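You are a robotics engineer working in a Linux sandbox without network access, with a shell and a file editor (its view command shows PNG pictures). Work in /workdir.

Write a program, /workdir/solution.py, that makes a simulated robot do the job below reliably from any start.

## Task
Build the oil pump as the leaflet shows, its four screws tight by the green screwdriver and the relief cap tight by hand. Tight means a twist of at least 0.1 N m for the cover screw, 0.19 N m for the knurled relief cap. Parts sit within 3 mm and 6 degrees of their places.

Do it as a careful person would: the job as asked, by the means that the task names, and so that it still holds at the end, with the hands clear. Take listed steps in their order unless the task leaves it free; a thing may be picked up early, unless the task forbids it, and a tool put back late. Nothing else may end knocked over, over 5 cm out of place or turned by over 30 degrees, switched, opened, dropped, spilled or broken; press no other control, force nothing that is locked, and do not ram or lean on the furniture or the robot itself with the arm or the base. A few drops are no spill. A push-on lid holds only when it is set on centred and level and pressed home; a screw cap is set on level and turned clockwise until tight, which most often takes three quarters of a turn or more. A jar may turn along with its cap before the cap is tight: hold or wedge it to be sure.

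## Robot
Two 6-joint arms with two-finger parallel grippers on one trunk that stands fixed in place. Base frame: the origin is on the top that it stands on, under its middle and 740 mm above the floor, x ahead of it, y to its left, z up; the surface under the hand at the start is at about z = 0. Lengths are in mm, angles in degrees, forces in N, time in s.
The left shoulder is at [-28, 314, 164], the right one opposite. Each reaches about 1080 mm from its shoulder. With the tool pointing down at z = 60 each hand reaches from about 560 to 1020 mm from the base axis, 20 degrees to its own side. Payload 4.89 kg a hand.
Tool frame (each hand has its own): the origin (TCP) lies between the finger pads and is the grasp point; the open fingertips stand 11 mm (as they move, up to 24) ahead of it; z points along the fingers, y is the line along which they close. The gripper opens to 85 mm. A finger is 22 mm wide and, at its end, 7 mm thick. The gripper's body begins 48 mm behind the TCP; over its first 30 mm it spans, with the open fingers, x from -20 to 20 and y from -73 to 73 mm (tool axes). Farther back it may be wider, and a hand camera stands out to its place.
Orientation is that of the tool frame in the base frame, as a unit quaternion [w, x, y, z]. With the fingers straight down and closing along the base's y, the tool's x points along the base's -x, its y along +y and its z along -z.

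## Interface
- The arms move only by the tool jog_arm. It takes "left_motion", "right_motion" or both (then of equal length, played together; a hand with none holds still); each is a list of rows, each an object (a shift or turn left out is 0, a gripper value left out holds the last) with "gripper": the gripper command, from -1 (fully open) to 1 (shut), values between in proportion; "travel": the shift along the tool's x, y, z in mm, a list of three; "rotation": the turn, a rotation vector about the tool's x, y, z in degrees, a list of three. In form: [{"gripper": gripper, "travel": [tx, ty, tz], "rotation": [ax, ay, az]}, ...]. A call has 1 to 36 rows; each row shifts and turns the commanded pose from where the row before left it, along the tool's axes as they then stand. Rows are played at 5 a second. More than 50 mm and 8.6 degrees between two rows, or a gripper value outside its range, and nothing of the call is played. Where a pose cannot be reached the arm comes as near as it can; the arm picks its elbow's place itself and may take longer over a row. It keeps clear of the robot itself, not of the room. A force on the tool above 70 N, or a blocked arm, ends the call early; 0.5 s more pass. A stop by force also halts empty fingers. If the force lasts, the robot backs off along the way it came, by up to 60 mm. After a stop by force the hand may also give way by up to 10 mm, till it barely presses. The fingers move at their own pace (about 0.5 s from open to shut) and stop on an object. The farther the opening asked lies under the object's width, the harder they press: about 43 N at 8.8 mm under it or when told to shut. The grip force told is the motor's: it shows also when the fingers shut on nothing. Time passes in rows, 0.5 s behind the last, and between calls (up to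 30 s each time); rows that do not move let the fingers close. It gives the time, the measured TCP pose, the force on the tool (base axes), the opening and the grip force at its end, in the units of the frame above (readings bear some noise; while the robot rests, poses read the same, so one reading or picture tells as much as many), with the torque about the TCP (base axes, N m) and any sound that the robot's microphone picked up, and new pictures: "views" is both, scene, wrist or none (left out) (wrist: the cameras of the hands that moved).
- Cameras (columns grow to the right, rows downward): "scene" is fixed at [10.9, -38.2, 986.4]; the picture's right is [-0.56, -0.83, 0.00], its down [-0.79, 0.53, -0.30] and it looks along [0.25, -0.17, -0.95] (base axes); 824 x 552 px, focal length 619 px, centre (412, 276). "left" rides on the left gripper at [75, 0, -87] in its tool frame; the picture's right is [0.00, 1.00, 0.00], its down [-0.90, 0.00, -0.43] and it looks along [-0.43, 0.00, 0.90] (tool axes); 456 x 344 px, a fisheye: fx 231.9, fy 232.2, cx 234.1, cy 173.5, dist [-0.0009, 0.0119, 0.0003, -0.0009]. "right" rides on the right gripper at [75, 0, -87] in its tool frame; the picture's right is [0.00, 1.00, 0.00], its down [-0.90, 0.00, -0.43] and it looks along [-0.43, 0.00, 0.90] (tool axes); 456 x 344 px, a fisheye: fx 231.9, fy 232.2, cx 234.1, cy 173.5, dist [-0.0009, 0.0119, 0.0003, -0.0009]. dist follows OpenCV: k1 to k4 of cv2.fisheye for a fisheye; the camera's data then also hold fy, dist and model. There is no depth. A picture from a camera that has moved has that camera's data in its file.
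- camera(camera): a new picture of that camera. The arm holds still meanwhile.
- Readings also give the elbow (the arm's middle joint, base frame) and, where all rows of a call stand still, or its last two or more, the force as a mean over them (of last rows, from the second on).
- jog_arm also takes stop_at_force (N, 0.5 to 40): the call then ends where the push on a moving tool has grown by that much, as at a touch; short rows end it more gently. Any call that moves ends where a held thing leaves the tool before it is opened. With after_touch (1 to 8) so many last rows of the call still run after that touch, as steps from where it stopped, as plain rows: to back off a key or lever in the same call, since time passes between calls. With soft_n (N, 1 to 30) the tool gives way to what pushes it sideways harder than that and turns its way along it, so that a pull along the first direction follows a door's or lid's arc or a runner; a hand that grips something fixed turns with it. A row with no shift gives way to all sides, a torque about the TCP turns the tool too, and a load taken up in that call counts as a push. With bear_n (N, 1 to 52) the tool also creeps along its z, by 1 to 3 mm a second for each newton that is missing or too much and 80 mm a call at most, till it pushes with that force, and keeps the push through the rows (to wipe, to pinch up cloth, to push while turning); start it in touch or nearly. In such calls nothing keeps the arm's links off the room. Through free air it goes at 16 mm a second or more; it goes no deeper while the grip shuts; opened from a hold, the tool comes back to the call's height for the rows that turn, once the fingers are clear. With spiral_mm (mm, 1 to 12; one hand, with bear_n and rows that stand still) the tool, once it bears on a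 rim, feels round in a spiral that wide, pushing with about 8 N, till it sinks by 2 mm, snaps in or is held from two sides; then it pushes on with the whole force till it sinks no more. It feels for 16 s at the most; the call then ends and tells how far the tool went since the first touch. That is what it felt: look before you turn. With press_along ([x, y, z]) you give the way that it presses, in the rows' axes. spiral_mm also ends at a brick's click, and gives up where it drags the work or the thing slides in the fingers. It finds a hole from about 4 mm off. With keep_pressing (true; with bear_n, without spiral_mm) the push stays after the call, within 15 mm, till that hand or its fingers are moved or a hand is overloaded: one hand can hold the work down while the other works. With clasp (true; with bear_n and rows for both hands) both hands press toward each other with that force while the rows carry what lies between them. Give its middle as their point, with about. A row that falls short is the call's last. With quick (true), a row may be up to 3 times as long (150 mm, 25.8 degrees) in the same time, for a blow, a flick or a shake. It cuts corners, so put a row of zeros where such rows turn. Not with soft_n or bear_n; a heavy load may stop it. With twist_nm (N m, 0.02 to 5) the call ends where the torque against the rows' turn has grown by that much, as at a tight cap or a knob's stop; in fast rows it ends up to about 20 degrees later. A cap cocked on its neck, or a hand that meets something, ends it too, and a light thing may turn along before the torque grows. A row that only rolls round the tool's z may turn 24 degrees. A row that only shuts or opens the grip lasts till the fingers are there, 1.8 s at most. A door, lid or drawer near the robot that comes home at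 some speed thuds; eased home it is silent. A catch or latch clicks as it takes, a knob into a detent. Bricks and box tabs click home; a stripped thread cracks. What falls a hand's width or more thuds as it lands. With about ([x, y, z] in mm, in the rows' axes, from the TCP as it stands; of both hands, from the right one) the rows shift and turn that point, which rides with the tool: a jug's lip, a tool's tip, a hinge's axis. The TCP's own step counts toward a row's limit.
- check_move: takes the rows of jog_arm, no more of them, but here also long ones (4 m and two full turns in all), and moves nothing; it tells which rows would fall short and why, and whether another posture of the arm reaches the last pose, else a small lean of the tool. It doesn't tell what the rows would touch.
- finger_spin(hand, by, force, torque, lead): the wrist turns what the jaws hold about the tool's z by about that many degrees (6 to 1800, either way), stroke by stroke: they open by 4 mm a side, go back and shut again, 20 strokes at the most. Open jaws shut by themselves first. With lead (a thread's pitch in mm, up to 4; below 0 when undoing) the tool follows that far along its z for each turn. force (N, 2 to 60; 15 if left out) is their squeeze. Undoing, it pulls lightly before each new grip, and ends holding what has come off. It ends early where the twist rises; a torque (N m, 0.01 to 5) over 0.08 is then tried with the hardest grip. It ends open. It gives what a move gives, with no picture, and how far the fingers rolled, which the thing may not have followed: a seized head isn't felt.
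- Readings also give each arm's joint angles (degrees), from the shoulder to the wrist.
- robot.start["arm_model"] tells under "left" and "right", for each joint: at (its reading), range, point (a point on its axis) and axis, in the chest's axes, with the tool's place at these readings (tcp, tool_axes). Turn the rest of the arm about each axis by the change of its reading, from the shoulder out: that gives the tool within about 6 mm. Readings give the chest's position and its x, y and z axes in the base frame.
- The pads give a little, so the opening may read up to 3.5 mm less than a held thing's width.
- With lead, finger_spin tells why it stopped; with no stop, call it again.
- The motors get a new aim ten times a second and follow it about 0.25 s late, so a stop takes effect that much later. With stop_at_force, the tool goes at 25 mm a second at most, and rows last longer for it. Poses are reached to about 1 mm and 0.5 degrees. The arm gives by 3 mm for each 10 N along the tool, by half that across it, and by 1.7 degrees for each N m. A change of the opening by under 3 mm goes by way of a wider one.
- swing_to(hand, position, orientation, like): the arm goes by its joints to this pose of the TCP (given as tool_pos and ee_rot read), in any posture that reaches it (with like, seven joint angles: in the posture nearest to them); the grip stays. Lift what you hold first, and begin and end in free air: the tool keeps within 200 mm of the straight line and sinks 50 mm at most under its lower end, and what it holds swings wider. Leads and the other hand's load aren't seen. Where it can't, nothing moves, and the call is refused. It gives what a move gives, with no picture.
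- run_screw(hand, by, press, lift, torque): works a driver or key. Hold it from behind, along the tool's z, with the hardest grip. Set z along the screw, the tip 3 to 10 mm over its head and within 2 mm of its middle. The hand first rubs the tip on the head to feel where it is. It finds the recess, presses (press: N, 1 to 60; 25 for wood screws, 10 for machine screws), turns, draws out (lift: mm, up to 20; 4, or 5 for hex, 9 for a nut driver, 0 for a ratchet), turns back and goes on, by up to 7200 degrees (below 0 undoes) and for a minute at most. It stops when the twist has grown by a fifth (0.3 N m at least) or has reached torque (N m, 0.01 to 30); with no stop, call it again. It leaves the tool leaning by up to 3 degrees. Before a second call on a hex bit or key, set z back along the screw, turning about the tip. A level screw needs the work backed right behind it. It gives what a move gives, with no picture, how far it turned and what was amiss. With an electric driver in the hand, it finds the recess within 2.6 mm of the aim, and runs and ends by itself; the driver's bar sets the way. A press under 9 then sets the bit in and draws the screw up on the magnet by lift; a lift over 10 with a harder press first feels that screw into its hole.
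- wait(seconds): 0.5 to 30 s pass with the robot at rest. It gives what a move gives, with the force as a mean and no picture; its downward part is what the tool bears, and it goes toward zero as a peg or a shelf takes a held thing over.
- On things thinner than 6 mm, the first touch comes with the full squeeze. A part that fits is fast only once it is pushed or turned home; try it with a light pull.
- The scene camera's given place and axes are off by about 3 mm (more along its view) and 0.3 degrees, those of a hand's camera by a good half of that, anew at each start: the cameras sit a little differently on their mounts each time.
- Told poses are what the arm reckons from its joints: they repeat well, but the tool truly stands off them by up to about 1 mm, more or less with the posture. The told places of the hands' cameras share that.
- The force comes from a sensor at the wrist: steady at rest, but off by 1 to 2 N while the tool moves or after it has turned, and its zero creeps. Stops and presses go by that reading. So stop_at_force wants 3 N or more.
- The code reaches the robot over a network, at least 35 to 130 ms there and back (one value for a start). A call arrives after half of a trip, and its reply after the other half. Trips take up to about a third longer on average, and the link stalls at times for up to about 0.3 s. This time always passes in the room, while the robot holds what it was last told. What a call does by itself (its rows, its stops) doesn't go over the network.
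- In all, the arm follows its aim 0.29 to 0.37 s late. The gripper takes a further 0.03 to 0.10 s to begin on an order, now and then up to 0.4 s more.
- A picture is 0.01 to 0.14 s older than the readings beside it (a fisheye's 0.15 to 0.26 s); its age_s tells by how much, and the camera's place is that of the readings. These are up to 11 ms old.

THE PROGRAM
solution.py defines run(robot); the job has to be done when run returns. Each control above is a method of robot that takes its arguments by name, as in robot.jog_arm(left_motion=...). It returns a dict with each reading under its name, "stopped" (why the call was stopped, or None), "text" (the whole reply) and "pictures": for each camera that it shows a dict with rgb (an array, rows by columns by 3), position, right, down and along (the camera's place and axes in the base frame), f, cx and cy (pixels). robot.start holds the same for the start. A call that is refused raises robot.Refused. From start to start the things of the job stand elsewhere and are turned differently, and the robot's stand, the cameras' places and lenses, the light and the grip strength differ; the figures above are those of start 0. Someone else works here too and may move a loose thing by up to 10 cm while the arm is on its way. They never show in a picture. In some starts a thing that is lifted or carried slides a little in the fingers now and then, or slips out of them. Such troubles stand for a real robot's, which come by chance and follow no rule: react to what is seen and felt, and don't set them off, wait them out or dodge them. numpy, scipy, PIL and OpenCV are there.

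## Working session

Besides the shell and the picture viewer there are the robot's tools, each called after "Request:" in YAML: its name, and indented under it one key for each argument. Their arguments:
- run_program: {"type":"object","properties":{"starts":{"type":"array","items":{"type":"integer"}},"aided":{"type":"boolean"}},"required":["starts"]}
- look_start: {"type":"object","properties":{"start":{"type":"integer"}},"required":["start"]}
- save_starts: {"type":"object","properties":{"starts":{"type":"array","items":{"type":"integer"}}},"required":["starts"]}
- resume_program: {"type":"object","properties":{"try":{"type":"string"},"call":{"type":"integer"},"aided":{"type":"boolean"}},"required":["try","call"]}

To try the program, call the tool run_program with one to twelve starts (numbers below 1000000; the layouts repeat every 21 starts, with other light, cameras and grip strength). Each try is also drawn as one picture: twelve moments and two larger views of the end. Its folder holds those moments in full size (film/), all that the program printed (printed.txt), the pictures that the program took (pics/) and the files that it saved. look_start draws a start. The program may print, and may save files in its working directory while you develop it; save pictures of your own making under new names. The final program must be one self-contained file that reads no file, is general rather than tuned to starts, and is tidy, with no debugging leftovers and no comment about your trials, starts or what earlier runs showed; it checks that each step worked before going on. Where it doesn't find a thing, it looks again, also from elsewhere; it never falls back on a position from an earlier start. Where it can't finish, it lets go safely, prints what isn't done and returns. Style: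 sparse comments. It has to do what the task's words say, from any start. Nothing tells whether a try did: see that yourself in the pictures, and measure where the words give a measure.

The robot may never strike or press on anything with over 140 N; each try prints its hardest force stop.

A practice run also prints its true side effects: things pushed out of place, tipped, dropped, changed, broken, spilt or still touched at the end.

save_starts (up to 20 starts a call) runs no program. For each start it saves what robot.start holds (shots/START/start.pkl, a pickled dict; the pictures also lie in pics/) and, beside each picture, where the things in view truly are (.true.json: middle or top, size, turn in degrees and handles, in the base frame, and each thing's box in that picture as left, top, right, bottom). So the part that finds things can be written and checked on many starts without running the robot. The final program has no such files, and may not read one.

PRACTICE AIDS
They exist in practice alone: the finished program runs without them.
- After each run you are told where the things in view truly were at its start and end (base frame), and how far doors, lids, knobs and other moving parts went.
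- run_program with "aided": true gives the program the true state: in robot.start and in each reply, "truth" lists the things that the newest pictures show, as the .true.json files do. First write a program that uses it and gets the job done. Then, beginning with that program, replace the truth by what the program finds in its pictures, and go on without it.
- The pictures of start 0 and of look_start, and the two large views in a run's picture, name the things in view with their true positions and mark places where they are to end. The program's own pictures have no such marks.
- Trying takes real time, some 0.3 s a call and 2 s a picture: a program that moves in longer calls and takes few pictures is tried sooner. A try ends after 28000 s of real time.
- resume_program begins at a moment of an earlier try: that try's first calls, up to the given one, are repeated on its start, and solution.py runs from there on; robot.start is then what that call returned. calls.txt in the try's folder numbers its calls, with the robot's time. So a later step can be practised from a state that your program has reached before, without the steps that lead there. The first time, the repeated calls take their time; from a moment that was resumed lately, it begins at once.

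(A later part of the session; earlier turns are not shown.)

View /tmp/o.png

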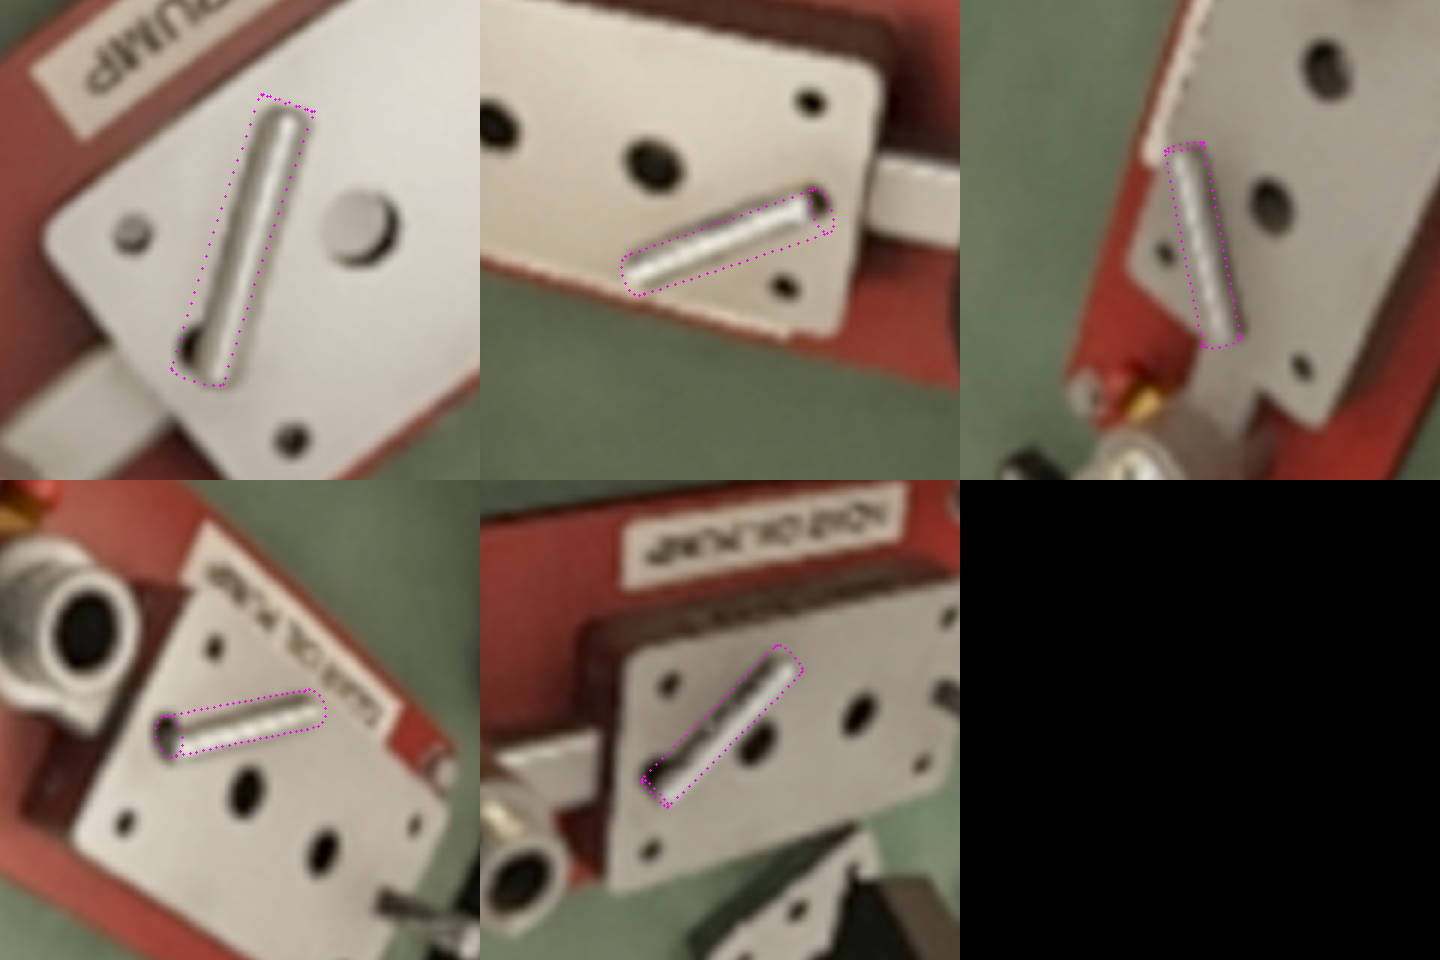

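```bash
cd /workdir; ls; wc -l src/*.py dev/*.py; cat src/10_geom.py src/20_shapes.py
```

```text
dev
exps
last.sh
mk.sh
pics
runs
shots
solution.py
src
start0
v
    84 src/10_geom.py
   114 src/20_shapes.py
   101 src/30_arm.py
   284 src/40_robot.py
   152 src/45_grasp.py
   119 src/50_view.py
   115 src/52_edges.py
   359 src/53_find.py
    80 src/55_look.py
   303 src/60_handle.py
   173 src/65_fit.py
   223 src/70_driver.py
    67 src/75_run.py
    36 dev/clean.py
    26 dev/data.py
    65 dev/dry.py
    30 dev/exp.py
    36 dev/fitself.py
    32 dev/k0.py
    21 dev/lg.py
    38 dev/lib0.py
    97 dev/log.py
    16 dev/off.py
    13 dev/sheet.py
    12 dev/t_cal.py
    56 dev/t_col.py
    31 dev/t_dims.py
     7 dev/t_find.py
    21 dev/t_near.py
    19 dev/t_ortho.py
    24 dev/t_plan.py
    41 dev/vis0.py
    31 dev/vt.py
  2826 total
"""Builds the gear oil pump of the leaflet with two arms, guided by the hand cameras and by touch."""
import collections
import copy
import functools
import itertools

import cv2
import numpy as np
from scipy import ndimage
from scipy.spatial.distance import cdist
from scipy.spatial.transform import Rotation

X, Y, Z = np.eye(3)
HANDS = ("right", "left")
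OTHER = {"right": "left", "left": "right"}


class Setback(Exception):
    """A step did not work out; it may be tried again."""


# ---------------------------------------------------------------- poses

def pose(p=(0, 0, 0), R=np.eye(3)):
    T = np.eye(4)
    T[:3, :3], T[:3, 3] = R, p
    return T


def shift(x=0.0, y=0.0, z=0.0):
    return pose((x, y, z))


def turn(axis, degrees=1.0):
    return pose(R=Rotation.from_rotvec(np.asarray(axis, float) * degrees, degrees=True).as_matrix())


def inv(T):
    return np.linalg.inv(T)


def carry(T, points):
    return np.asarray(points, float) @ T[:3, :3].T + T[:3, 3]


def rotvec(R):
    return Rotation.from_matrix(R[:3, :3]).as_rotvec(degrees=True)


def norm(v):
    return np.linalg.norm(v, axis=-1)


def unit(v):
    return v / np.maximum(norm(v), 1e-9)[..., None]


def dot(a, b):
    return (a * b).sum(-1)


def angle(a, b):
    return np.degrees(np.arccos(np.clip(dot(unit(a), unit(b)), -1, 1)))


def heading(v):
    return np.degrees(np.arctan2(v[1], v[0]))


def wrap(degrees, period=360.0):
    return (degrees + period / 2) % period - period / 2


def between(A, B, t):
    return pose(A[:3, 3] + t * (B[:3, 3] - A[:3, 3]), (A @ turn(rotvec(inv(A) @ B), t))[:3, :3])


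def aligned(axis, p=(0, 0, 0)):
    """The pose at p whose z lies along axis, by the least turn."""
    about = np.cross(Z, axis)
    return pose(p) @ turn(unit(about) if norm(about) > 1e-6 else X, angle(Z, axis))


DOWN = turn(Y, 180)


# ---------------------------------------------------------------- shapes

def rod(radius, z0, z1, x=0.0, y=0.0):
    return [x, y, (z0 + z1) / 2, radius, radius, (z1 - z0) / 2, radius]


def slab(half_x, half_y, z0, z1, x=0.0, y=0.0, corner=4.0):
    return [x, y, (z0 + z1) / 2, half_x, half_y, (z1 - z0) / 2, corner]


# Each part stands on its origin, the way up that it is built in.
SHAPES = {
    "dowel": [rod(4, 0, 41)],
    "housing": [slab(29, 54, 0, 18)],
    "drive": [rod(6, 0, 11), rod(19, 11, 28), rod(6, 28, 67)],
    "idler": [rod(6, 0, 11), rod(19, 11, 28), rod(6, 28, 51)],
    "cover": [slab(29, 54, 0, 12)],
    "bush": [rod(9, 0, 11), rod(12.7, 11, 20)],
    "screw": [rod(3, 0, 36), rod(5.5, 36, 40)],
    "piston": [rod(7, 0, 22)],
    "spring": [rod(6.5, 0, 26)],
    "cap": [rod(16, 0, 38)],
    "driver": [rod(3, 0, 13), rod(3, 13, 102), rod(12.5, 102, 127), rod(16, 127, 186), rod(14, 186, 204)],
    "base": [slab(29, 54, 7, 28), slab(45.5, 99, 0, 7, -6, -23), slab(7.7, 14, 7, 20, y=-66, corner=0),
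             rod(15, 7, 39, y=-92), rod(11, 39, 52, y=-92), slab(7.5, 5, 14, 25, -22, -92, 0)]
            + [rod(6, 7, 10, x, y) for x in (-42, 30.5) for y in (-112.7, 66.3)],
    "gear rack": [slab(60, 66, 0, 16, -10, 180)],
    "pin rack": [slab(55, 75, 0, 12, -10, -230)] + [rod(6.5, 12, 22, 20, -173 - 38 * i) for i in range(4)],
    "neighbour": [slab(72, 38.5, 0, 16, 5, 390), rod(28, 16, 100, 37, 390), rod(15, 16, 62, -38, 390),
                  slab(70, 62, 0, 40, 5, 525), rod(40, 40, 132, 15, 525), slab(130, 300, 0, 90, 20, 900)],
    "leaflet": [slab(80, 211, 0, 298, 79, corner=0)],
    "trunk": [rod(52, 0, 90), slab(80, 28, 85, 112, -8)],
    "pole": [rod(17, 0, 850), rod(100, 700, 900, 80)],
}

SCREW_SEATS = [(20, 43), (-20, -43), (-20, 43), (20, -43)]


def bores(z, gear, dowel, screw):
    return ([rod(gear, z, z, y=y) for y in (-16, 16)] + [rod(dowel, z, z, y=y) for y in (-45, 45)]
            + [rod(screw, z, z, x, y) for x, y in SCREW_SEATS])


HOLES = {
    "base": bores(28, 6, 3.9, 2.8) + [rod(7.6, 52, 52, y=-92)],
    "housing": bores(18, 19.8, 4.3, 3.4), "cover": bores(12, 9.1, 4.1, 3.1), "bush": [rod(6.4, 20, 20)],
    "gear rack": [rod(r, 16, 16, x, y) for r, x in ((9.8, -42), (6.8, 22)) for y in (144, 216)],
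    "pin rack": [rod(r, 12, 12, -40, -173 - 38 * i) for i, r in enumerate((4.7, 4.7, 7.7, 7.2))],
}


class Thing:
    def __init__(self, kind, T, solids=None):
        self.kind, self.T = kind, T
        self.solids = np.array(solids or SHAPES[kind], float)
        self.low = (self.solids[:, :3] - self.solids[:, 3:6]).min(0)
        self.high = (self.solids[:, :3] + self.solids[:, 3:6]).max(0)
        self.length = self.high[2]
        self.radius = norm(self.high - self.low) / 2
        self.volume = 7 * self.solids[:, 3:6].prod(1).sum()
        self.built = False

    @property
    def middle(self):
        return carry(self.T, (self.low + self.high) / 2)

    @property
    def axis(self):
        return self.T[:3, 2]

    def distance(self, points):
        """Signed distance of points from the surface."""
        local = (points - self.T[:3, 3]) @ self.T[:3, :3]
        s = self.solids
        d = np.abs(local[..., None, :] - s[:, :3]) - s[:, 3:6]
        dx, dy = d[..., 0] + s[:, 6], d[..., 1] + s[:, 6]
        flat = np.hypot(np.maximum(dx, 0), np.maximum(dy, 0)) + np.minimum(np.maximum(dx, dy), 0) - s[:, 6]
        up = d[..., 2]
        return (np.hypot(np.maximum(flat, 0), np.maximum(up, 0)) + np.minimum(np.maximum(flat, up), 0)).min(-1)

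    def skin(self, step=8.0):
        """Points on the side walls, in the thing's own frame."""
        rings = []
        for s in self.solids:
            outline = rim(s, step)[0]
            for z in np.linspace(-s[5], s[5], int(2 * s[5] / step) + 2):
                rings.append(outline + (s[2] + z) * Z)
        return np.vstack(rings)


def rim(solid, step):
    """Points and outward normals round a solid's cross-section, at height 0."""
    x, y, _, hx, hy, _, r = solid
    points, normals = [], []
    corners = np.array([[1, 1, 0], [-1, 1, 0], [-1, -1, 0], [1, -1, 0]]) * [hx - r, hy - r, 0]
    for i in range(4):
        n = max(int(r * np.pi / 2 / step + 0.5), 1 if hx > r else 3)
        for a in (i + (np.arange(n) + 0.5) / n) * np.pi / 2:
            normals.append([np.cos(a), np.sin(a), 0])
            points.append(corners[i] + r * np.array(normals[-1]))
        side = corners[(i + 1) % 4] - corners[i]
        n = int(norm(side) / step + 0.5)
        for t in (np.arange(n) + 0.5) / max(n, 1):
            normals.append(np.cross(unit(side), Z))
            points.append(corners[i] + t * side + r * normals[-1])
    return np.array(points) + [x, y, 0], np.array(normals)


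def ends(solid, step=4.0, grow=0.0):
    """The lower and the upper rim of a solid."""
    solid = np.add(solid, [0, 0, 0, grow, grow, 0, max(grow, -solid[6])])
    return np.array([rim(solid, step)[0] + (solid[2] + side * solid[5]) * Z for side in (-1, 1)])
```

```bash
cd /workdir; cat src/30_arm.py src/40_robot.py src/45_grasp.py
```

```text
# ---------------------------------------------------------------- arms

MIRROR = {"right": np.array([1.0, 1, 1]), "left": np.array([1.0, -1, 1])}
SHOULDER = np.array([60.0, -420, 163.9])
UPPER, FORE, SIDE, WRIST, TOOL = 425.0, 392.0, 134.0, 100.0, 242.0
JOINT_LOW = np.array([-165.0, -92, 12, -62, 15, -171])
JOINT_HIGH = np.array([165.0, 108, 155.5, 269, 165, 171])
CAMERA = np.array([75.0, 0, -87])
GAZE = unit(np.array([-0.43, 0, 0.903]))


def links(hand, q):
    """Tool poses, and the links as capsules (start, end, radius), for rows of joint angles."""
    q = np.radians(np.atleast_2d(q))
    ahead = np.stack([np.cos(q[:, 0]), np.sin(q[:, 0]), 0 * q[:, 0]], -1)
    side = np.cross(Z, ahead)
    lift, bend, pitch, swing, roll = (q[:, i, None] for i in range(1, 6))
    upper = np.sin(lift) * ahead + np.cos(lift) * Z
    fore = np.sin(lift + bend) * ahead + np.cos(lift + bend) * Z
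    out = np.cos(lift + bend - pitch) * ahead - np.sin(lift + bend - pitch) * Z
    z = np.sin(swing) * np.cross(side, out) + np.cos(swing) * side
    x = -out * np.cos(roll) - np.cross(z, out) * np.sin(roll)
    S = SHOULDER + 0 * ahead
    E = S + UPPER * upper
    V = E + FORE * fore
    W = V + SIDE * side + WRIST * out
    m = MIRROR[hand]
    capsules = [(S - 164 * Z, S - 100 * Z, 76), (S - 100 * Z, S + 20 * Z, 60),
                (S + 38 * side, S + 158 * side, 60), (S + 138 * side, E + 138 * side, 50),
                (E + 27 * side, E + 147 * side, 58), (E + 7 * side, V + 7 * side, 40),
                (V - 13 * side, V + 127 * side, 41), (W - 110 * out, W + 10 * out, 41),
                (W - 20 * z, W + 90 * z, 40)]
    T = np.tile(np.eye(4), (len(q), 1, 1))
    T[:, :3] = np.stack([x * m, np.cross(z * m, x * m), z * m, (W + TOOL * z) * m], -1)
    return T, [(a * m, b * m, r) for a, b, r in capsules]


def joints(hand, T):
    """Joint angles for tool poses; NaN where out of reach."""
    T = np.reshape(T, (-1, 4, 4))
    x, z, p = (T[:, :3, i] * MIRROR[hand] for i in (0, 2, 3))
    W = p - TOOL * z - SHOULDER
    radius = np.hypot(W[:, 0], W[:, 1])
    with np.errstate(invalid="ignore"):
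        pan = np.arctan2(W[:, 1], W[:, 0]) - np.arcsin(SIDE / np.where(radius > 150, radius, np.nan))
        ahead = np.stack([np.cos(pan), np.sin(pan), 0 * pan], -1)
        side = np.cross(Z, ahead)
        out = unit(np.cross(z, side))
        u, v = dot(W - WRIST * out, ahead), (W - WRIST * out)[:, 2]
        bend = np.arccos((u * u + v * v - UPPER ** 2 - FORE ** 2) / (2 * UPPER * FORE))
        lift = np.arctan2(u, v) - np.arctan2(FORE * np.sin(bend), UPPER + FORE * np.cos(bend))
        pitch = lift + bend - np.arctan2(-out[:, 2], dot(out, ahead))
        roll = np.arctan2(-dot(x, np.cross(z, out)), -dot(x, out))
        q = np.degrees(np.stack([pan, lift, bend, pitch, np.arccos(dot(z, side)), roll], -1))
        middle = (JOINT_LOW + JOINT_HIGH) / 2
        q = wrap(q - middle) + middle
        q[~((q >= JOINT_LOW) & (q <= JOINT_HIGH)).all(1)] = np.nan
    return q


def fingertip(gap):
    """How far the fingertips stand ahead of the TCP."""
    return np.sqrt(57.15 ** 2 - (gap / 2 - 5.4) ** 2) - 32.5


def gripper_balls(gap):
    """The gripper as rows of x, y, z, radius and wanted margin, in the tool frame."""
    tip, y = fingertip(gap), gap / 2
    finger = [(x, y + 3.7, tip - z, 3.7, 0) for x in (-7.3, 0, 7.3) for z in (3.7, 10, 17.5, 25, 33)]
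    finger += [(x, y + t, tip - 0.5, 0.3, 0) for x in (-10.3, 10.3) for t in (0.5, 7)]
    finger += [(x, y + 9.5, tip - z, 4, 0) for x in (-4, 4) for z in (11, 18, 25, 33)]
    knuckle = np.array([58 + gap * 0.1, -66 - gap * 0.27])
    heel, inner = np.array([y + 26, tip - 50]), np.array([y + 8, tip - 45])
    for x in (-9, 9):
        finger += [(x, *p, 8, 1) for p in np.linspace(heel, knuckle, 5)]
        finger += [(x, *(heel + inner) / 2, 8, 1)]
        finger += [(x * 1.3, *p, 8, 1) for p in np.linspace(inner, (13, -81), 5)[:4]]
    body = [(0, s, -68, 21, 2) for s in (-14, 14)] + [(0, s, -86, 22, 2) for s in (-24, 24)]
    body += [(0, 0, z, 40, 3) for z in (-118, -140)]
    body += [(-40, s, z, 16, 3) for s in (-10, 10) for z in (-93, -110, -127)]
    body += [(83, 0, -100, 26, 3), (52, 0, -117, 14, 3)]
    finger = np.array(finger)
    return np.vstack([finger, finger * [1, -1, 1, 1, 1], body])


def link_balls(capsules):
    counts = (0, 0, 3, 9, 3, 11, 4, 4, 4)
    centres = [a + t * (b - a) for (a, b, _), n in zip(capsules, counts) for t in np.linspace(0, 1, n)]
    radii = [r for (_, _, r), n in zip(capsules, counts) for _ in range(n)]
    return np.stack(centres, 1), np.array(radii, float)


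def capsule_distance(points, capsules):
    nearest = np.inf
    for a, b, r in capsules:
        a, ab = a[:, None], (b - a)[:, None]
        t = np.clip(dot(points - a, ab) / dot(ab, ab), 0, 1)
        nearest = np.minimum(nearest, norm(points - a - t[..., None] * ab) - r)
    return nearest


# ---------------------------------------------------------------- moving

STAGE_WALL, STAGE_BACK = -391.0, 425.0
CRUISE = 72.0
SWEEP = np.array([1, 1, 1, 0.55, 0.55, 0.35])
POLE = Thing("pole", shift(-5, 8, 110) @ turn(Y, -13.7))
PARKS = {
    "left": [(-10, -15, 105, 90, 90, 0), (-50, -15, 105, 90, 90, 0), (-10, -25, 75, 50, 90, 0)],
    "right": [(pan, lift, bend, lift + bend, 90, 0) for lift, bend in ((-22, 95), (-20, 55), (0, 35))
              for pan in range(-150, 151, 15)],
}


def height(T, balls):
    """How high the lowest of the balls stands, for each tool pose."""
    return (T[..., 2, :3] @ balls[:, :3].T - balls[:, 3]).min(-1) + T[..., 2, 3]


class Rig:
    """The robot in its room: what stands where, and collision-free motion."""

    def __init__(self, robot):
        self.robot = robot
        self.read(robot.start)
        self.aim = {h: self.tool(h) for h in HANDS}
        self.opening = dict.fromkeys(HANDS, 85.0)
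        self.load = dict.fromkeys(HANDS)
        self.things = [Thing("trunk", pose()), POLE]
        self.station = None
        self.flops = []
        self.driver_home = None
        self.meeting, self.missed_meetings = 0, collections.Counter()
        self.balked = {h: [] for h in HANDS}
        self.mount = {h: pose() for h in HANDS}
        self.random = np.random.default_rng(0)

    def read(self, reply):
        self.now = reply
        return reply

    def work(self, hand, reply):
        """Takes in the reply to a call in which the hand has moved by itself."""
        self.read(reply)
        self.aim[hand] = self.tool(hand)
        if self.load[hand] is None:
            self.opening[hand] = self.gap(hand)
        return reply

    def tool(self, hand):
        w, x, y, z = self.now[hand + "_ee_rot"]
        return pose(self.now[hand + "_tool_pos"], Rotation.from_quat([x, y, z, w]).as_matrix())

    def q(self, hand):
        return np.delete(np.array(self.now[hand + "_joint angles"], float), 2)

    def gap(self, hand):
        return self.now[hand + "_finger_gap"]

    def force(self, hand):
        return np.array(self.now[hand + "_wrist_force"], float)

    def torque(self, hand):
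        return np.array(self.now[hand + "_ft_torque"], float)

    def hand_balls(self, hand, gap=None, load=True):
        """The gripper and its load; load is a (thing, pose in the tool) pair, or True for the present one."""
        balls = gripper_balls(self.gap(hand) if gap is None else gap)
        load = self.load[hand] if load is True else load
        if load:
            skin = carry(load[1], load[0].skin(10))
            balls = np.vstack([balls, np.c_[skin, np.zeros((len(skin), 2))]])
        return balls

    def room_distance(self, points, skip=(), reach=110.0):
        p = carry(inv(self.station), points)
        d = np.minimum(p[..., 2], np.minimum(p[..., 1] - STAGE_WALL, STAGE_BACK - p[..., 0]))
        held = [load[0] for load in self.load.values() if load]
        for thing in self.things:
            if thing not in skip and thing not in held:
                local = carry(inv(thing.T), points)
                near = ((local > thing.low - reach) & (local < thing.high + reach)).all(-1)
                d[near] = np.minimum(d[near], thing.distance(points[near]))
        return d

    def clearance(self, hand, q, balls, skip=(), other="now"):
        """Spare room (mm) per posture. other: the other arm's joints, "now", or None for its foot alone."""
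        q = np.atleast_2d(q)
        spare = np.full(len(q), -99.0)
        valid = np.flatnonzero(np.isfinite(q).all(1))
        for part in np.array_split(valid, len(valid) // 300 + 1) if len(valid) else ():
            T, capsules = links(hand, q[part])
            grip = balls[:, :3] @ T[:, :3, :3].transpose(0, 2, 1) + T[:, None, :3, 3]
            arm, radii = link_balls(capsules)
            worst = [(self.room_distance(grip, skip, 65) - balls[:, 3] - balls[:, 4]).min(1),
                     (self.room_distance(arm, skip, 100) - radii - 12).min(1),
                     (arm[:, :15, 1] - self.station[1, 3] - STAGE_WALL - radii[:15] - 36).min(1),
                     (capsule_distance(grip, capsules[:4] + capsules[5:6]) - balls[:, 3] - 9 - 6.5 * balls[:, 4]).min(1),
                     (capsule_distance(grip, capsules[1:3]) - balls[:, 3] - 26).min(1),
                     (capsule_distance(arm[:, -12:], capsules[:4]) - radii[-12:] - 9).min(1),
                     POLE.distance(capsules[5][0]) - 100,
                     3 * (norm((T[:, :3, 3] - TOOL * T[:, :3, 2] - SHOULDER * MIRROR[hand])[:, :2]) - 146)]
            points = np.concatenate([grip, arm], 1)
            sizes = np.r_[balls[:, 3], radii]
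            berth = sizes + np.r_[20 + 6 * balls[:, 4], 39 + 0 * radii]
            mate = OTHER[hand]
            mate_T, mate_links = links(mate, self.q(mate) if other is None or isinstance(other, str) else other)
            worst.append((capsule_distance(points, mate_links[:2 if other is None else None]) - berth).min(1))
            if other is not None:
                held = self.hand_balls(mate)
                spots, reach = carry(mate_T[0], held[:, :3]), np.where(held[:, 3] > 0, held[:, 3] + 30, 12)
                near = norm(points - mate_T[0, :3, 3]) < 280
                d = np.full(near.shape, 150.0)
                d[near] = (cdist(points[near], spots) - reach).min(1)
                worst.append((d - sizes).min(1))
            worst += [(norm(q[part] - bad) - 7) * 3 for bad in self.balked[hand]]
            spare[part] = np.min(worst, 0)
        return spare

    def route(self, hand, goal, tries, margin):
        """Joint-space waypoints to goal, found by growing a tree from either end, or None."""
        start, balls = self.q(hand), self.hand_balls(hand)
        ends = links(hand, [start, goal])[0]
        ends_spare, ends_height = self.clearance(hand, [start, goal], balls), height(ends, balls)

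        def advance(a, b):
            q = np.linspace(a, b, int(np.abs((b - a) * SWEEP).max() / 1.2) + 2)
            T = links(hand, q)[0]
            away = norm(T[:, None, :3, 3] - ends[:, :3, 3])
            free = height(T, balls) >= np.minimum(CRUISE, (ends_height - 3 + 0.2 * away).min(1))
            need = np.minimum(margin, (np.minimum(ends_spare, margin) - 1.5 + 0.06 * away).min(1))
            for part in np.array_split(np.arange(len(q)), len(q) // 16 + 1):
                free[part] &= self.clearance(hand, q[part], balls) >= need[part]
                if not free[part].all():
                    return q[max(free.argmin() - 3, 0)]
            return b

        def grow(tree, q):
            node = min(tree, key=lambda way: norm((way[-1] - q) * SWEEP))
            end = advance(node[-1], q)
            if end is q or norm(end - node[-1]) > 3:
                node = node + [end]
                tree.append(node)
            return node

        if advance(start, goal) is goal:
            return [start, goal]
        trees = [[[start]], [[goal]]]
        for attempt in range(tries):
            side = attempt % 2
            stray = self.random.uniform(0.1, min(0.3 + attempt / 40, 2)) * self.random.normal(0, [30, 14, 18, 15, 14, 40])
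            stray[3] += stray[1] + stray[2]
            mix = np.clip(self.random.uniform(-0.4, 1.4, 3), 0, 1)[[0, 1, 1, 1, 2, 2]]
            q = np.clip(start + mix * (goal - start) + stray, JOINT_LOW, JOINT_HIGH)
            if attempt < 14:
                q = joints(hand, shift(z=60 * (attempt // 2 + 1)) @ ends[side])[0]
            if np.isfinite(q).all():
                half = grow(trees[side], q)
                rest = grow(trees[1 - side], half[-1])
                if rest[-1] is half[-1]:
                    path = (half + rest[-2::-1])[::1 - 2 * side]
                    for i in itertools.takewhile(lambda i: i < len(path) - 2, itertools.count()):
                        far = (k for k in range(len(path) - 1, i + 1, -1) if advance(path[i], path[k]) is path[k])
                        del path[i + 1:next(far, i + 1)]
                    return path
        return None

    def play(self, hand, poses, opening=None, **options):
        """Runs through tool poses, a row each."""
        if opening is not None:
            self.opening[hand] = float(np.clip(opening, 0, 85))
        rows, at = [], self.aim[hand]
        for T in poses:
            start, whole = at, inv(at) @ T
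            n = int(max(norm(whole[:3, 3]) / 48, norm(rotvec(whole)) / 8.3)) + 1
            for to in (between(start, T, (i + 1) / n) for i in range(n)):
                step, at = inv(at) @ to, to
                rows.append({"gripper": 1 - self.opening[hand] / 42.5,
                             "travel": step[:3, 3].tolist(), "rotation": rotvec(step).tolist()})
        for i in range(0, len(rows), 36):
            reply = self.read(self.robot.jog_arm(**{hand + "_motion": rows[i:i + 36]}, **options))
            if reply["stopped"]:
                break
        now = self.tool(hand)
        if reply["stopped"]:
            at = now
        elif "bear_n" in options:
            at = now @ pose(np.array(options.get("press_along", Z)) * 0.3 * options["bear_n"])
        else:
            miss = inv(at) @ now
            at = between(at, now, 1.0 if norm(miss[:3, 3]) > 3 or norm(rotvec(miss)) > 2 else 0.25)
        self.aim[hand] = at
        return reply

    def line(self, hand, T, step=40.0, **options):
        A = self.aim[hand]
        n = int(max(norm(T[:3, 3] - A[:3, 3]) / step, norm(rotvec(inv(A) @ T)) / 7)) + 1
        return self.play(hand, [between(A, T, (i + 1) / n) for i in range(n)], **options)

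    def run_to(self, hand, poses, **options):
        reply = self.play(hand, poses, **options)
        if reply["stopped"]:
            raise Setback("stopped on the way: " + reply["stopped"])

    def glide(self, hand, T, step=20.0, **options):
        """A straight move that has to arrive."""
        reply = self.line(hand, T, step, **options)
        if reply["stopped"] or not self.reached(hand, T, 4):
            raise Setback("a straight move ended early: " + (reply["stopped"] or "out of reach"))

    def reached(self, hand, T, slack):
        miss = inv(self.tool(hand)) @ T
        return norm(miss[:3, 3]) < slack and norm(rotvec(miss)) < slack / 2

    def set_opening(self, hand, opening):
        return self.play(hand, [self.aim[hand]] * 2, opening)

    def follow(self, hand, path):
        for a, b in zip(path, path[1:]):
            T = links(hand, np.linspace(a, b, 101))[0]
            turns = Rotation.from_matrix(T[:-1, :3, :3].transpose(0, 2, 1) @ T[1:, :3, :3]).magnitude()
            effort = np.maximum(norm(np.diff(T[:, :3, 3], axis=0)) / 36, np.degrees(turns) / 7.2)
            total = np.r_[0, np.cumsum(effort)]
            marks = np.interp(np.linspace(0, total[-1], int(total[-1]) + 2)[1:], total, np.linspace(0, 1, 101))
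            self.run_to(hand, links(hand, a + marks[:, None] * (b - a))[0])
            if not self.reached(hand, T[-1], 8):
                self.shun(hand, b)
                return False
        return True

    def shun(self, hand, goal):
        """Remembers where the arm would not go on toward these joint angles."""
        left = np.nan_to_num(goal - self.q(hand))
        self.balked[hand].append(self.q(hand) + min(norm(left) + 3, 9) * unit(left))

    def park_for(self, hand, postures, balls, skip=()):
        """Postures of the other arm that leave room for these postures of hand, the nearest first."""
        mate = OTHER[hand]
        parks = np.array(PARKS[mate], float)
        parks = parks[self.clearance(mate, parks, self.hand_balls(mate), other=None) > 15]
        parks = [self.q(mate)] + sorted(parks, key=lambda q: norm((q - self.q(mate))[:3]))
        alone, tight = self.clearance(hand, postures, balls, skip, None), []
        for park in parks:
            spare = self.clearance(hand, postures, balls, skip, park) + 0.5
            if (spare >= np.minimum(alone, 20)).all():
                yield park
            elif (spare >= np.minimum(alone, 0)).all():
                tight.append((spare.sum(), park))
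        yield from (park for _, park in sorted(tight, key=lambda t: -t[0]))

    def way_for(self, hand, poses, skip=(), opening=20):
        """Whether the other arm can make room for these tool poses."""
        return next(self.park_for(hand, joints(hand, np.array(poses)), gripper_balls(opening), skip), None) is not None

    def travel(self, hand, goal, tries):
        for _ in range(4):
            path = self.clearance(hand, goal, self.hand_balls(hand))[0] > -6 and (
                self.route(hand, goal, tries // 3, 14) or self.route(hand, goal, tries, 6))
            if not path:
                break
            if self.follow(hand, path):
                return True
        return False

    def go(self, hand, T, then=(), skip=()):
        """Moves through free air to T; the other arm makes way for it and for the poses that follow."""
        postures = joints(hand, np.array([T, *then]))
        if not np.isfinite(postures).all():
            raise Setback("out of reach")
        mate = OTHER[hand]
        for park in itertools.islice(self.park_for(hand, postures, self.hand_balls(hand), skip), 5):
            if norm(park - self.q(mate)) > 1 and not self.travel(mate, park, 120):
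                self.park(hand)
                if not self.travel(mate, park, 300):
                    continue
            if self.travel(hand, postures[0], 250):
                return
        raise Setback("no free way")

    def park(self, hand):
        parks = np.array(PARKS[hand], float)
        parks = parks[self.clearance(hand, parks, self.hand_balls(hand)) > 15]
        return any(self.travel(hand, q, 150) for q in sorted(parks, key=lambda q: norm((q - self.q(hand))[:3]))[:3])


# ---------------------------------------------------------------- grasps

PLATES, GEARS = ("housing", "cover"), ("drive", "idler")
# Where a part can be held: width, height of upright fingertips, highest middle of a leaning grip, and cost.
HOLDS = {
    "dowel": [(8, 22, 33, 0)], "bush": [(25, 13.5, 16, 0)], "screw": [(11, 32, 38, 0), (6, 14, 20, 6)],
    "drive": [(12, 46, 58, 0), (12, 36, 44, 3), (37, 14, 20, 7)], "idler": [(12, 35, 43, 0), (37, 14, 20, 7)],
    "piston": [(14, 12, 17, 0), (14, 6, 11, 5)], "spring": [(13, 14, 20, 0), (13, 6, 13, 5)],
    "cap": [(32, 16, 30, 0), (32, 27, 32, 2)], "housing": [(58, 4, 13, 0), (58, 10, 15, 1)],
    "cover": [(58, 3, 9, 0), (58, 7, 10, 2)],
    "driver": [(33, 145, 156, 0), (25, 103, 114, 2), (6, 71, 82, 5), (6, 29, 40, 8)],
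}
# The same from the foot's end.
HEADSTANDS = {"bush": [(18, 11, 16, 9)], "screw": [(6, 14, 24, 9)], "cap": [(32, 16, 30, 9)],
              "drive": [(37, 42, 48, 9)], "idler": [(37, 26, 32, 9)], "driver": [(33, 40, 50, 0)]}
REVERSIBLE = ("dowel", "piston", "spring", *PLATES)
Move = collections.namedtuple("Move", "cost part hand width opening grip hold goal")


def grip_pose(width, anchor, pitch, across=0.0, bite=6.0):
    """The tool on a part's axis at anchor, leaning by pitch; the axis crosses the pads bite behind their tips."""
    return shift(z=anchor) @ turn(Y, pitch) @ DOWN @ shift(x=across, z=bite - fingertip(width))


@functools.cache
def grips(kind):
    """Groups of (cost, width, tool poses in the part's frame), the surest first."""
    groups, over = [], shift(z=Thing(kind, pose()).length) @ DOWN
    for hold in HOLDS[kind] + HEADSTANDS.get(kind, []):
        width, tips, highest, cost = hold
        first = len(groups)
        for lean in (0, 12, 24, 36) + (() if kind in PLATES else (48, 60, 69, 77, 88)):
            s, c = np.sin(np.radians(lean)), np.cos(np.radians(lean))
            anchor, pitches = min(tips + 6 * c + 11 * s, max(highest, tips + 6 * c ** 4)), {lean, -lean}
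            if kind in PLATES:
                for off in (0, 14, 28, 40):
                    poses = [shift(y=y) @ turn(Z, 90) @ grip_pose(width, anchor, p) for p in pitches for y in {off, -off}]
                    groups.append((cost + lean / 12 + off / 14, width, poses))
                if kind == "housing":
                    poses = [shift(x, y) @ turn(Z, 90) @ grip_pose(12, anchor, p)
                             for p in pitches for x in (-23, 23) for y in (-16, 16)]
                    groups.append((cost + lean / 12 + 8, 12, poses))
            else:
                groups.append((cost + lean / 12, width, [grip_pose(width, anchor, p) for p in pitches]))
                # With a corner or the edge of the pads, so that the fingers stay clear of the table.
                for across in [8 * c ** 0.5] * (lean > 20) + [0, -6] * (lean > 40):
                    poses = [grip_pose(width, anchor, p, np.sign(p) * across, 2.5) for p in pitches]
                    groups.append((cost + lean / 12 + 1.5 + abs(across) / 20, width, poses))
        if hold not in HOLDS[kind]:
            groups[first:] = [(c, w, over @ np.array(poses)) for c, w, poses in groups[first:]]

    def fits(G, width):
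        balls = gripper_balls(width + 3)
        return (Thing(kind, pose()).distance(carry(G, balls[:, :3])) > balls[:, 3]).all() or width == 12 and kind in PLATES

    groups = [(cost, width, np.array([G for G in poses if fits(G, width)])) for cost, width, poses in groups]
    return sorted((group for group in groups if len(group[2])), key=lambda group: group[0])


def spins(kind, step=15):
    return np.array([turn(Z, a) for a in range(0, 360, 180 if kind in PLATES else step)])


def raised(T, balls, level=CRUISE + 6):
    """Tool poses lifted straight up until the hand is clear of the loose parts."""
    T = np.array(T)
    T[..., 2, 3] += np.maximum(level - height(T, balls), 10)
    return T


def spare_room(rig, hand, checks, skip=()):
    """The least clearance per candidate over checks of (tool poses, balls)."""
    spare = np.full(len(checks[0][0]), 99.0)
    for poses, balls in checks:
        alive = np.flatnonzero(spare > 0)
        if len(alive):
            q = joints(hand, poses[alive])
            travel = np.nan_to_num(np.minimum(q - JOINT_LOW, JOINT_HIGH - q) * [1, 1, 3, 1, 1, 0.5]).min(1) - 2
            q[(travel < 0) | (height(poses[alive], balls) < 0)] = np.nan
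            spare[alive] = np.min([spare[alive], travel, rig.clearance(hand, q, balls, skip, None)], 0)
    return spare


def access(rig, hand, poses, width, opening, part, rise=70):
    """Clearance for coming to poses with open fingers and for lifting there with shut ones."""
    shut, wide = gripper_balls(width), gripper_balls(opening)
    back = poses @ shift(z=-35)
    checks = [(poses, wide), (poses, shut), (poses @ shift(z=-15), wide), (back, wide), (raised(back, wide), wide),
              (shift(z=25) @ poses, shut), (shift(z=rise) @ poses, shut)]
    return spare_room(rig, hand, checks, [part])


def mistrust(rig, hand, picks):
    """Extra cost for grasps that resemble ones that have failed."""
    cost = np.zeros(len(picks))
    for side, T in rig.flops:
        near = norm(picks[:, :3, 3] - T[:3, 3]) < 45
        alike = np.exp(-np.square(picks[:, :3, :3] - T[:3, :3]).sum((1, 2)))
        cost += near * (1 + (side == hand) * (1 + 6 * alike))
    return cost


def from_above(tools, level):
    """Which tool poses point down; level asks that the fingers close horizontally."""
    return np.flatnonzero((tools[:, 2, 2] < -0.2) & ((np.abs(tools[:, 2, 1]) < 0.14) | (not level)))


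def thin(part, width):
    """Whether the fingertips have to feel for the surface that the part lies on."""
    return width < 12 and angle(part.axis, Z) > 60


def plan_move(rig, part, goals, limit=99.0, step=15):
    """The surest single grasp that takes the part to one of goals, given as (cost, pose), or None."""
    best, turns, holds = None, spins(part.kind), spins(part.kind, step)
    if part.kind in REVERSIBLE:
        holds = np.vstack([holds, shift(z=part.length) @ DOWN @ holds])
    targets = np.vstack([T @ turns for _, T in goals])
    tolls = np.repeat([toll for toll, _ in goals], len(turns))
    ease = SWEEP / 400
    for cost, width, group in grips(part.kind):
        if cost > limit or best and cost >= best.cost:
            break
        for hand, grip in itertools.product(HANDS, group):
            usable, fitting = from_above(part.T @ holds @ grip, not upright(part)), from_above(targets @ grip, True)
            picks, puts = part.T @ holds[usable] @ grip, targets[fitting] @ grip
            for spare, penalty in ((16, 0), (9, 1), (6, 3)) if len(picks) and len(puts) else ():
                take = access(rig, hand, shift(z=1.5 * thin(part, width)) @ picks, width, width + spare, part, CRUISE + 6)
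                if take.max() > (2.5 if spare == 16 else 0.8):
                    break
            else:
                continue
            put = access(rig, hand, shift(z=1.5 * thin(part, width)) @ puts, width, width + 7, part)
            if put.max() > 0.3:
                q = joints(hand, picks)
                first = 3 / (1 + np.abs(take)) + norm((q - rig.q(hand)) * ease) + mistrust(rig, hand, picks)
                first = np.where(take > 0.8, first, 999)
                way = norm((joints(hand, puts) - q[first.argmin()]) * ease)
                second = np.where(put > 0.3, 2 / (1 + np.abs(put)) + way + tolls[fitting], 999)
                total = cost + penalty + first.min() + second.min() + 0.3 * (hand == "left")
                ends = picks[first.argmin()], puts[second.argmin()]
                if (best is None or total < best.cost) and all(
                        rig.way_for(hand, [T, shift(z=70) @ T], [part], width + spare) for T in ends):
                    hold, goal = holds[usable[first.argmin()]], targets[fitting[second.argmin()]]
                    best = Move(total, part, hand, width, width + spare, grip, hold, goal)
    return best


def cheapest(moves):
    return min(filter(None, moves), key=lambda move: move.cost, default=None)
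```

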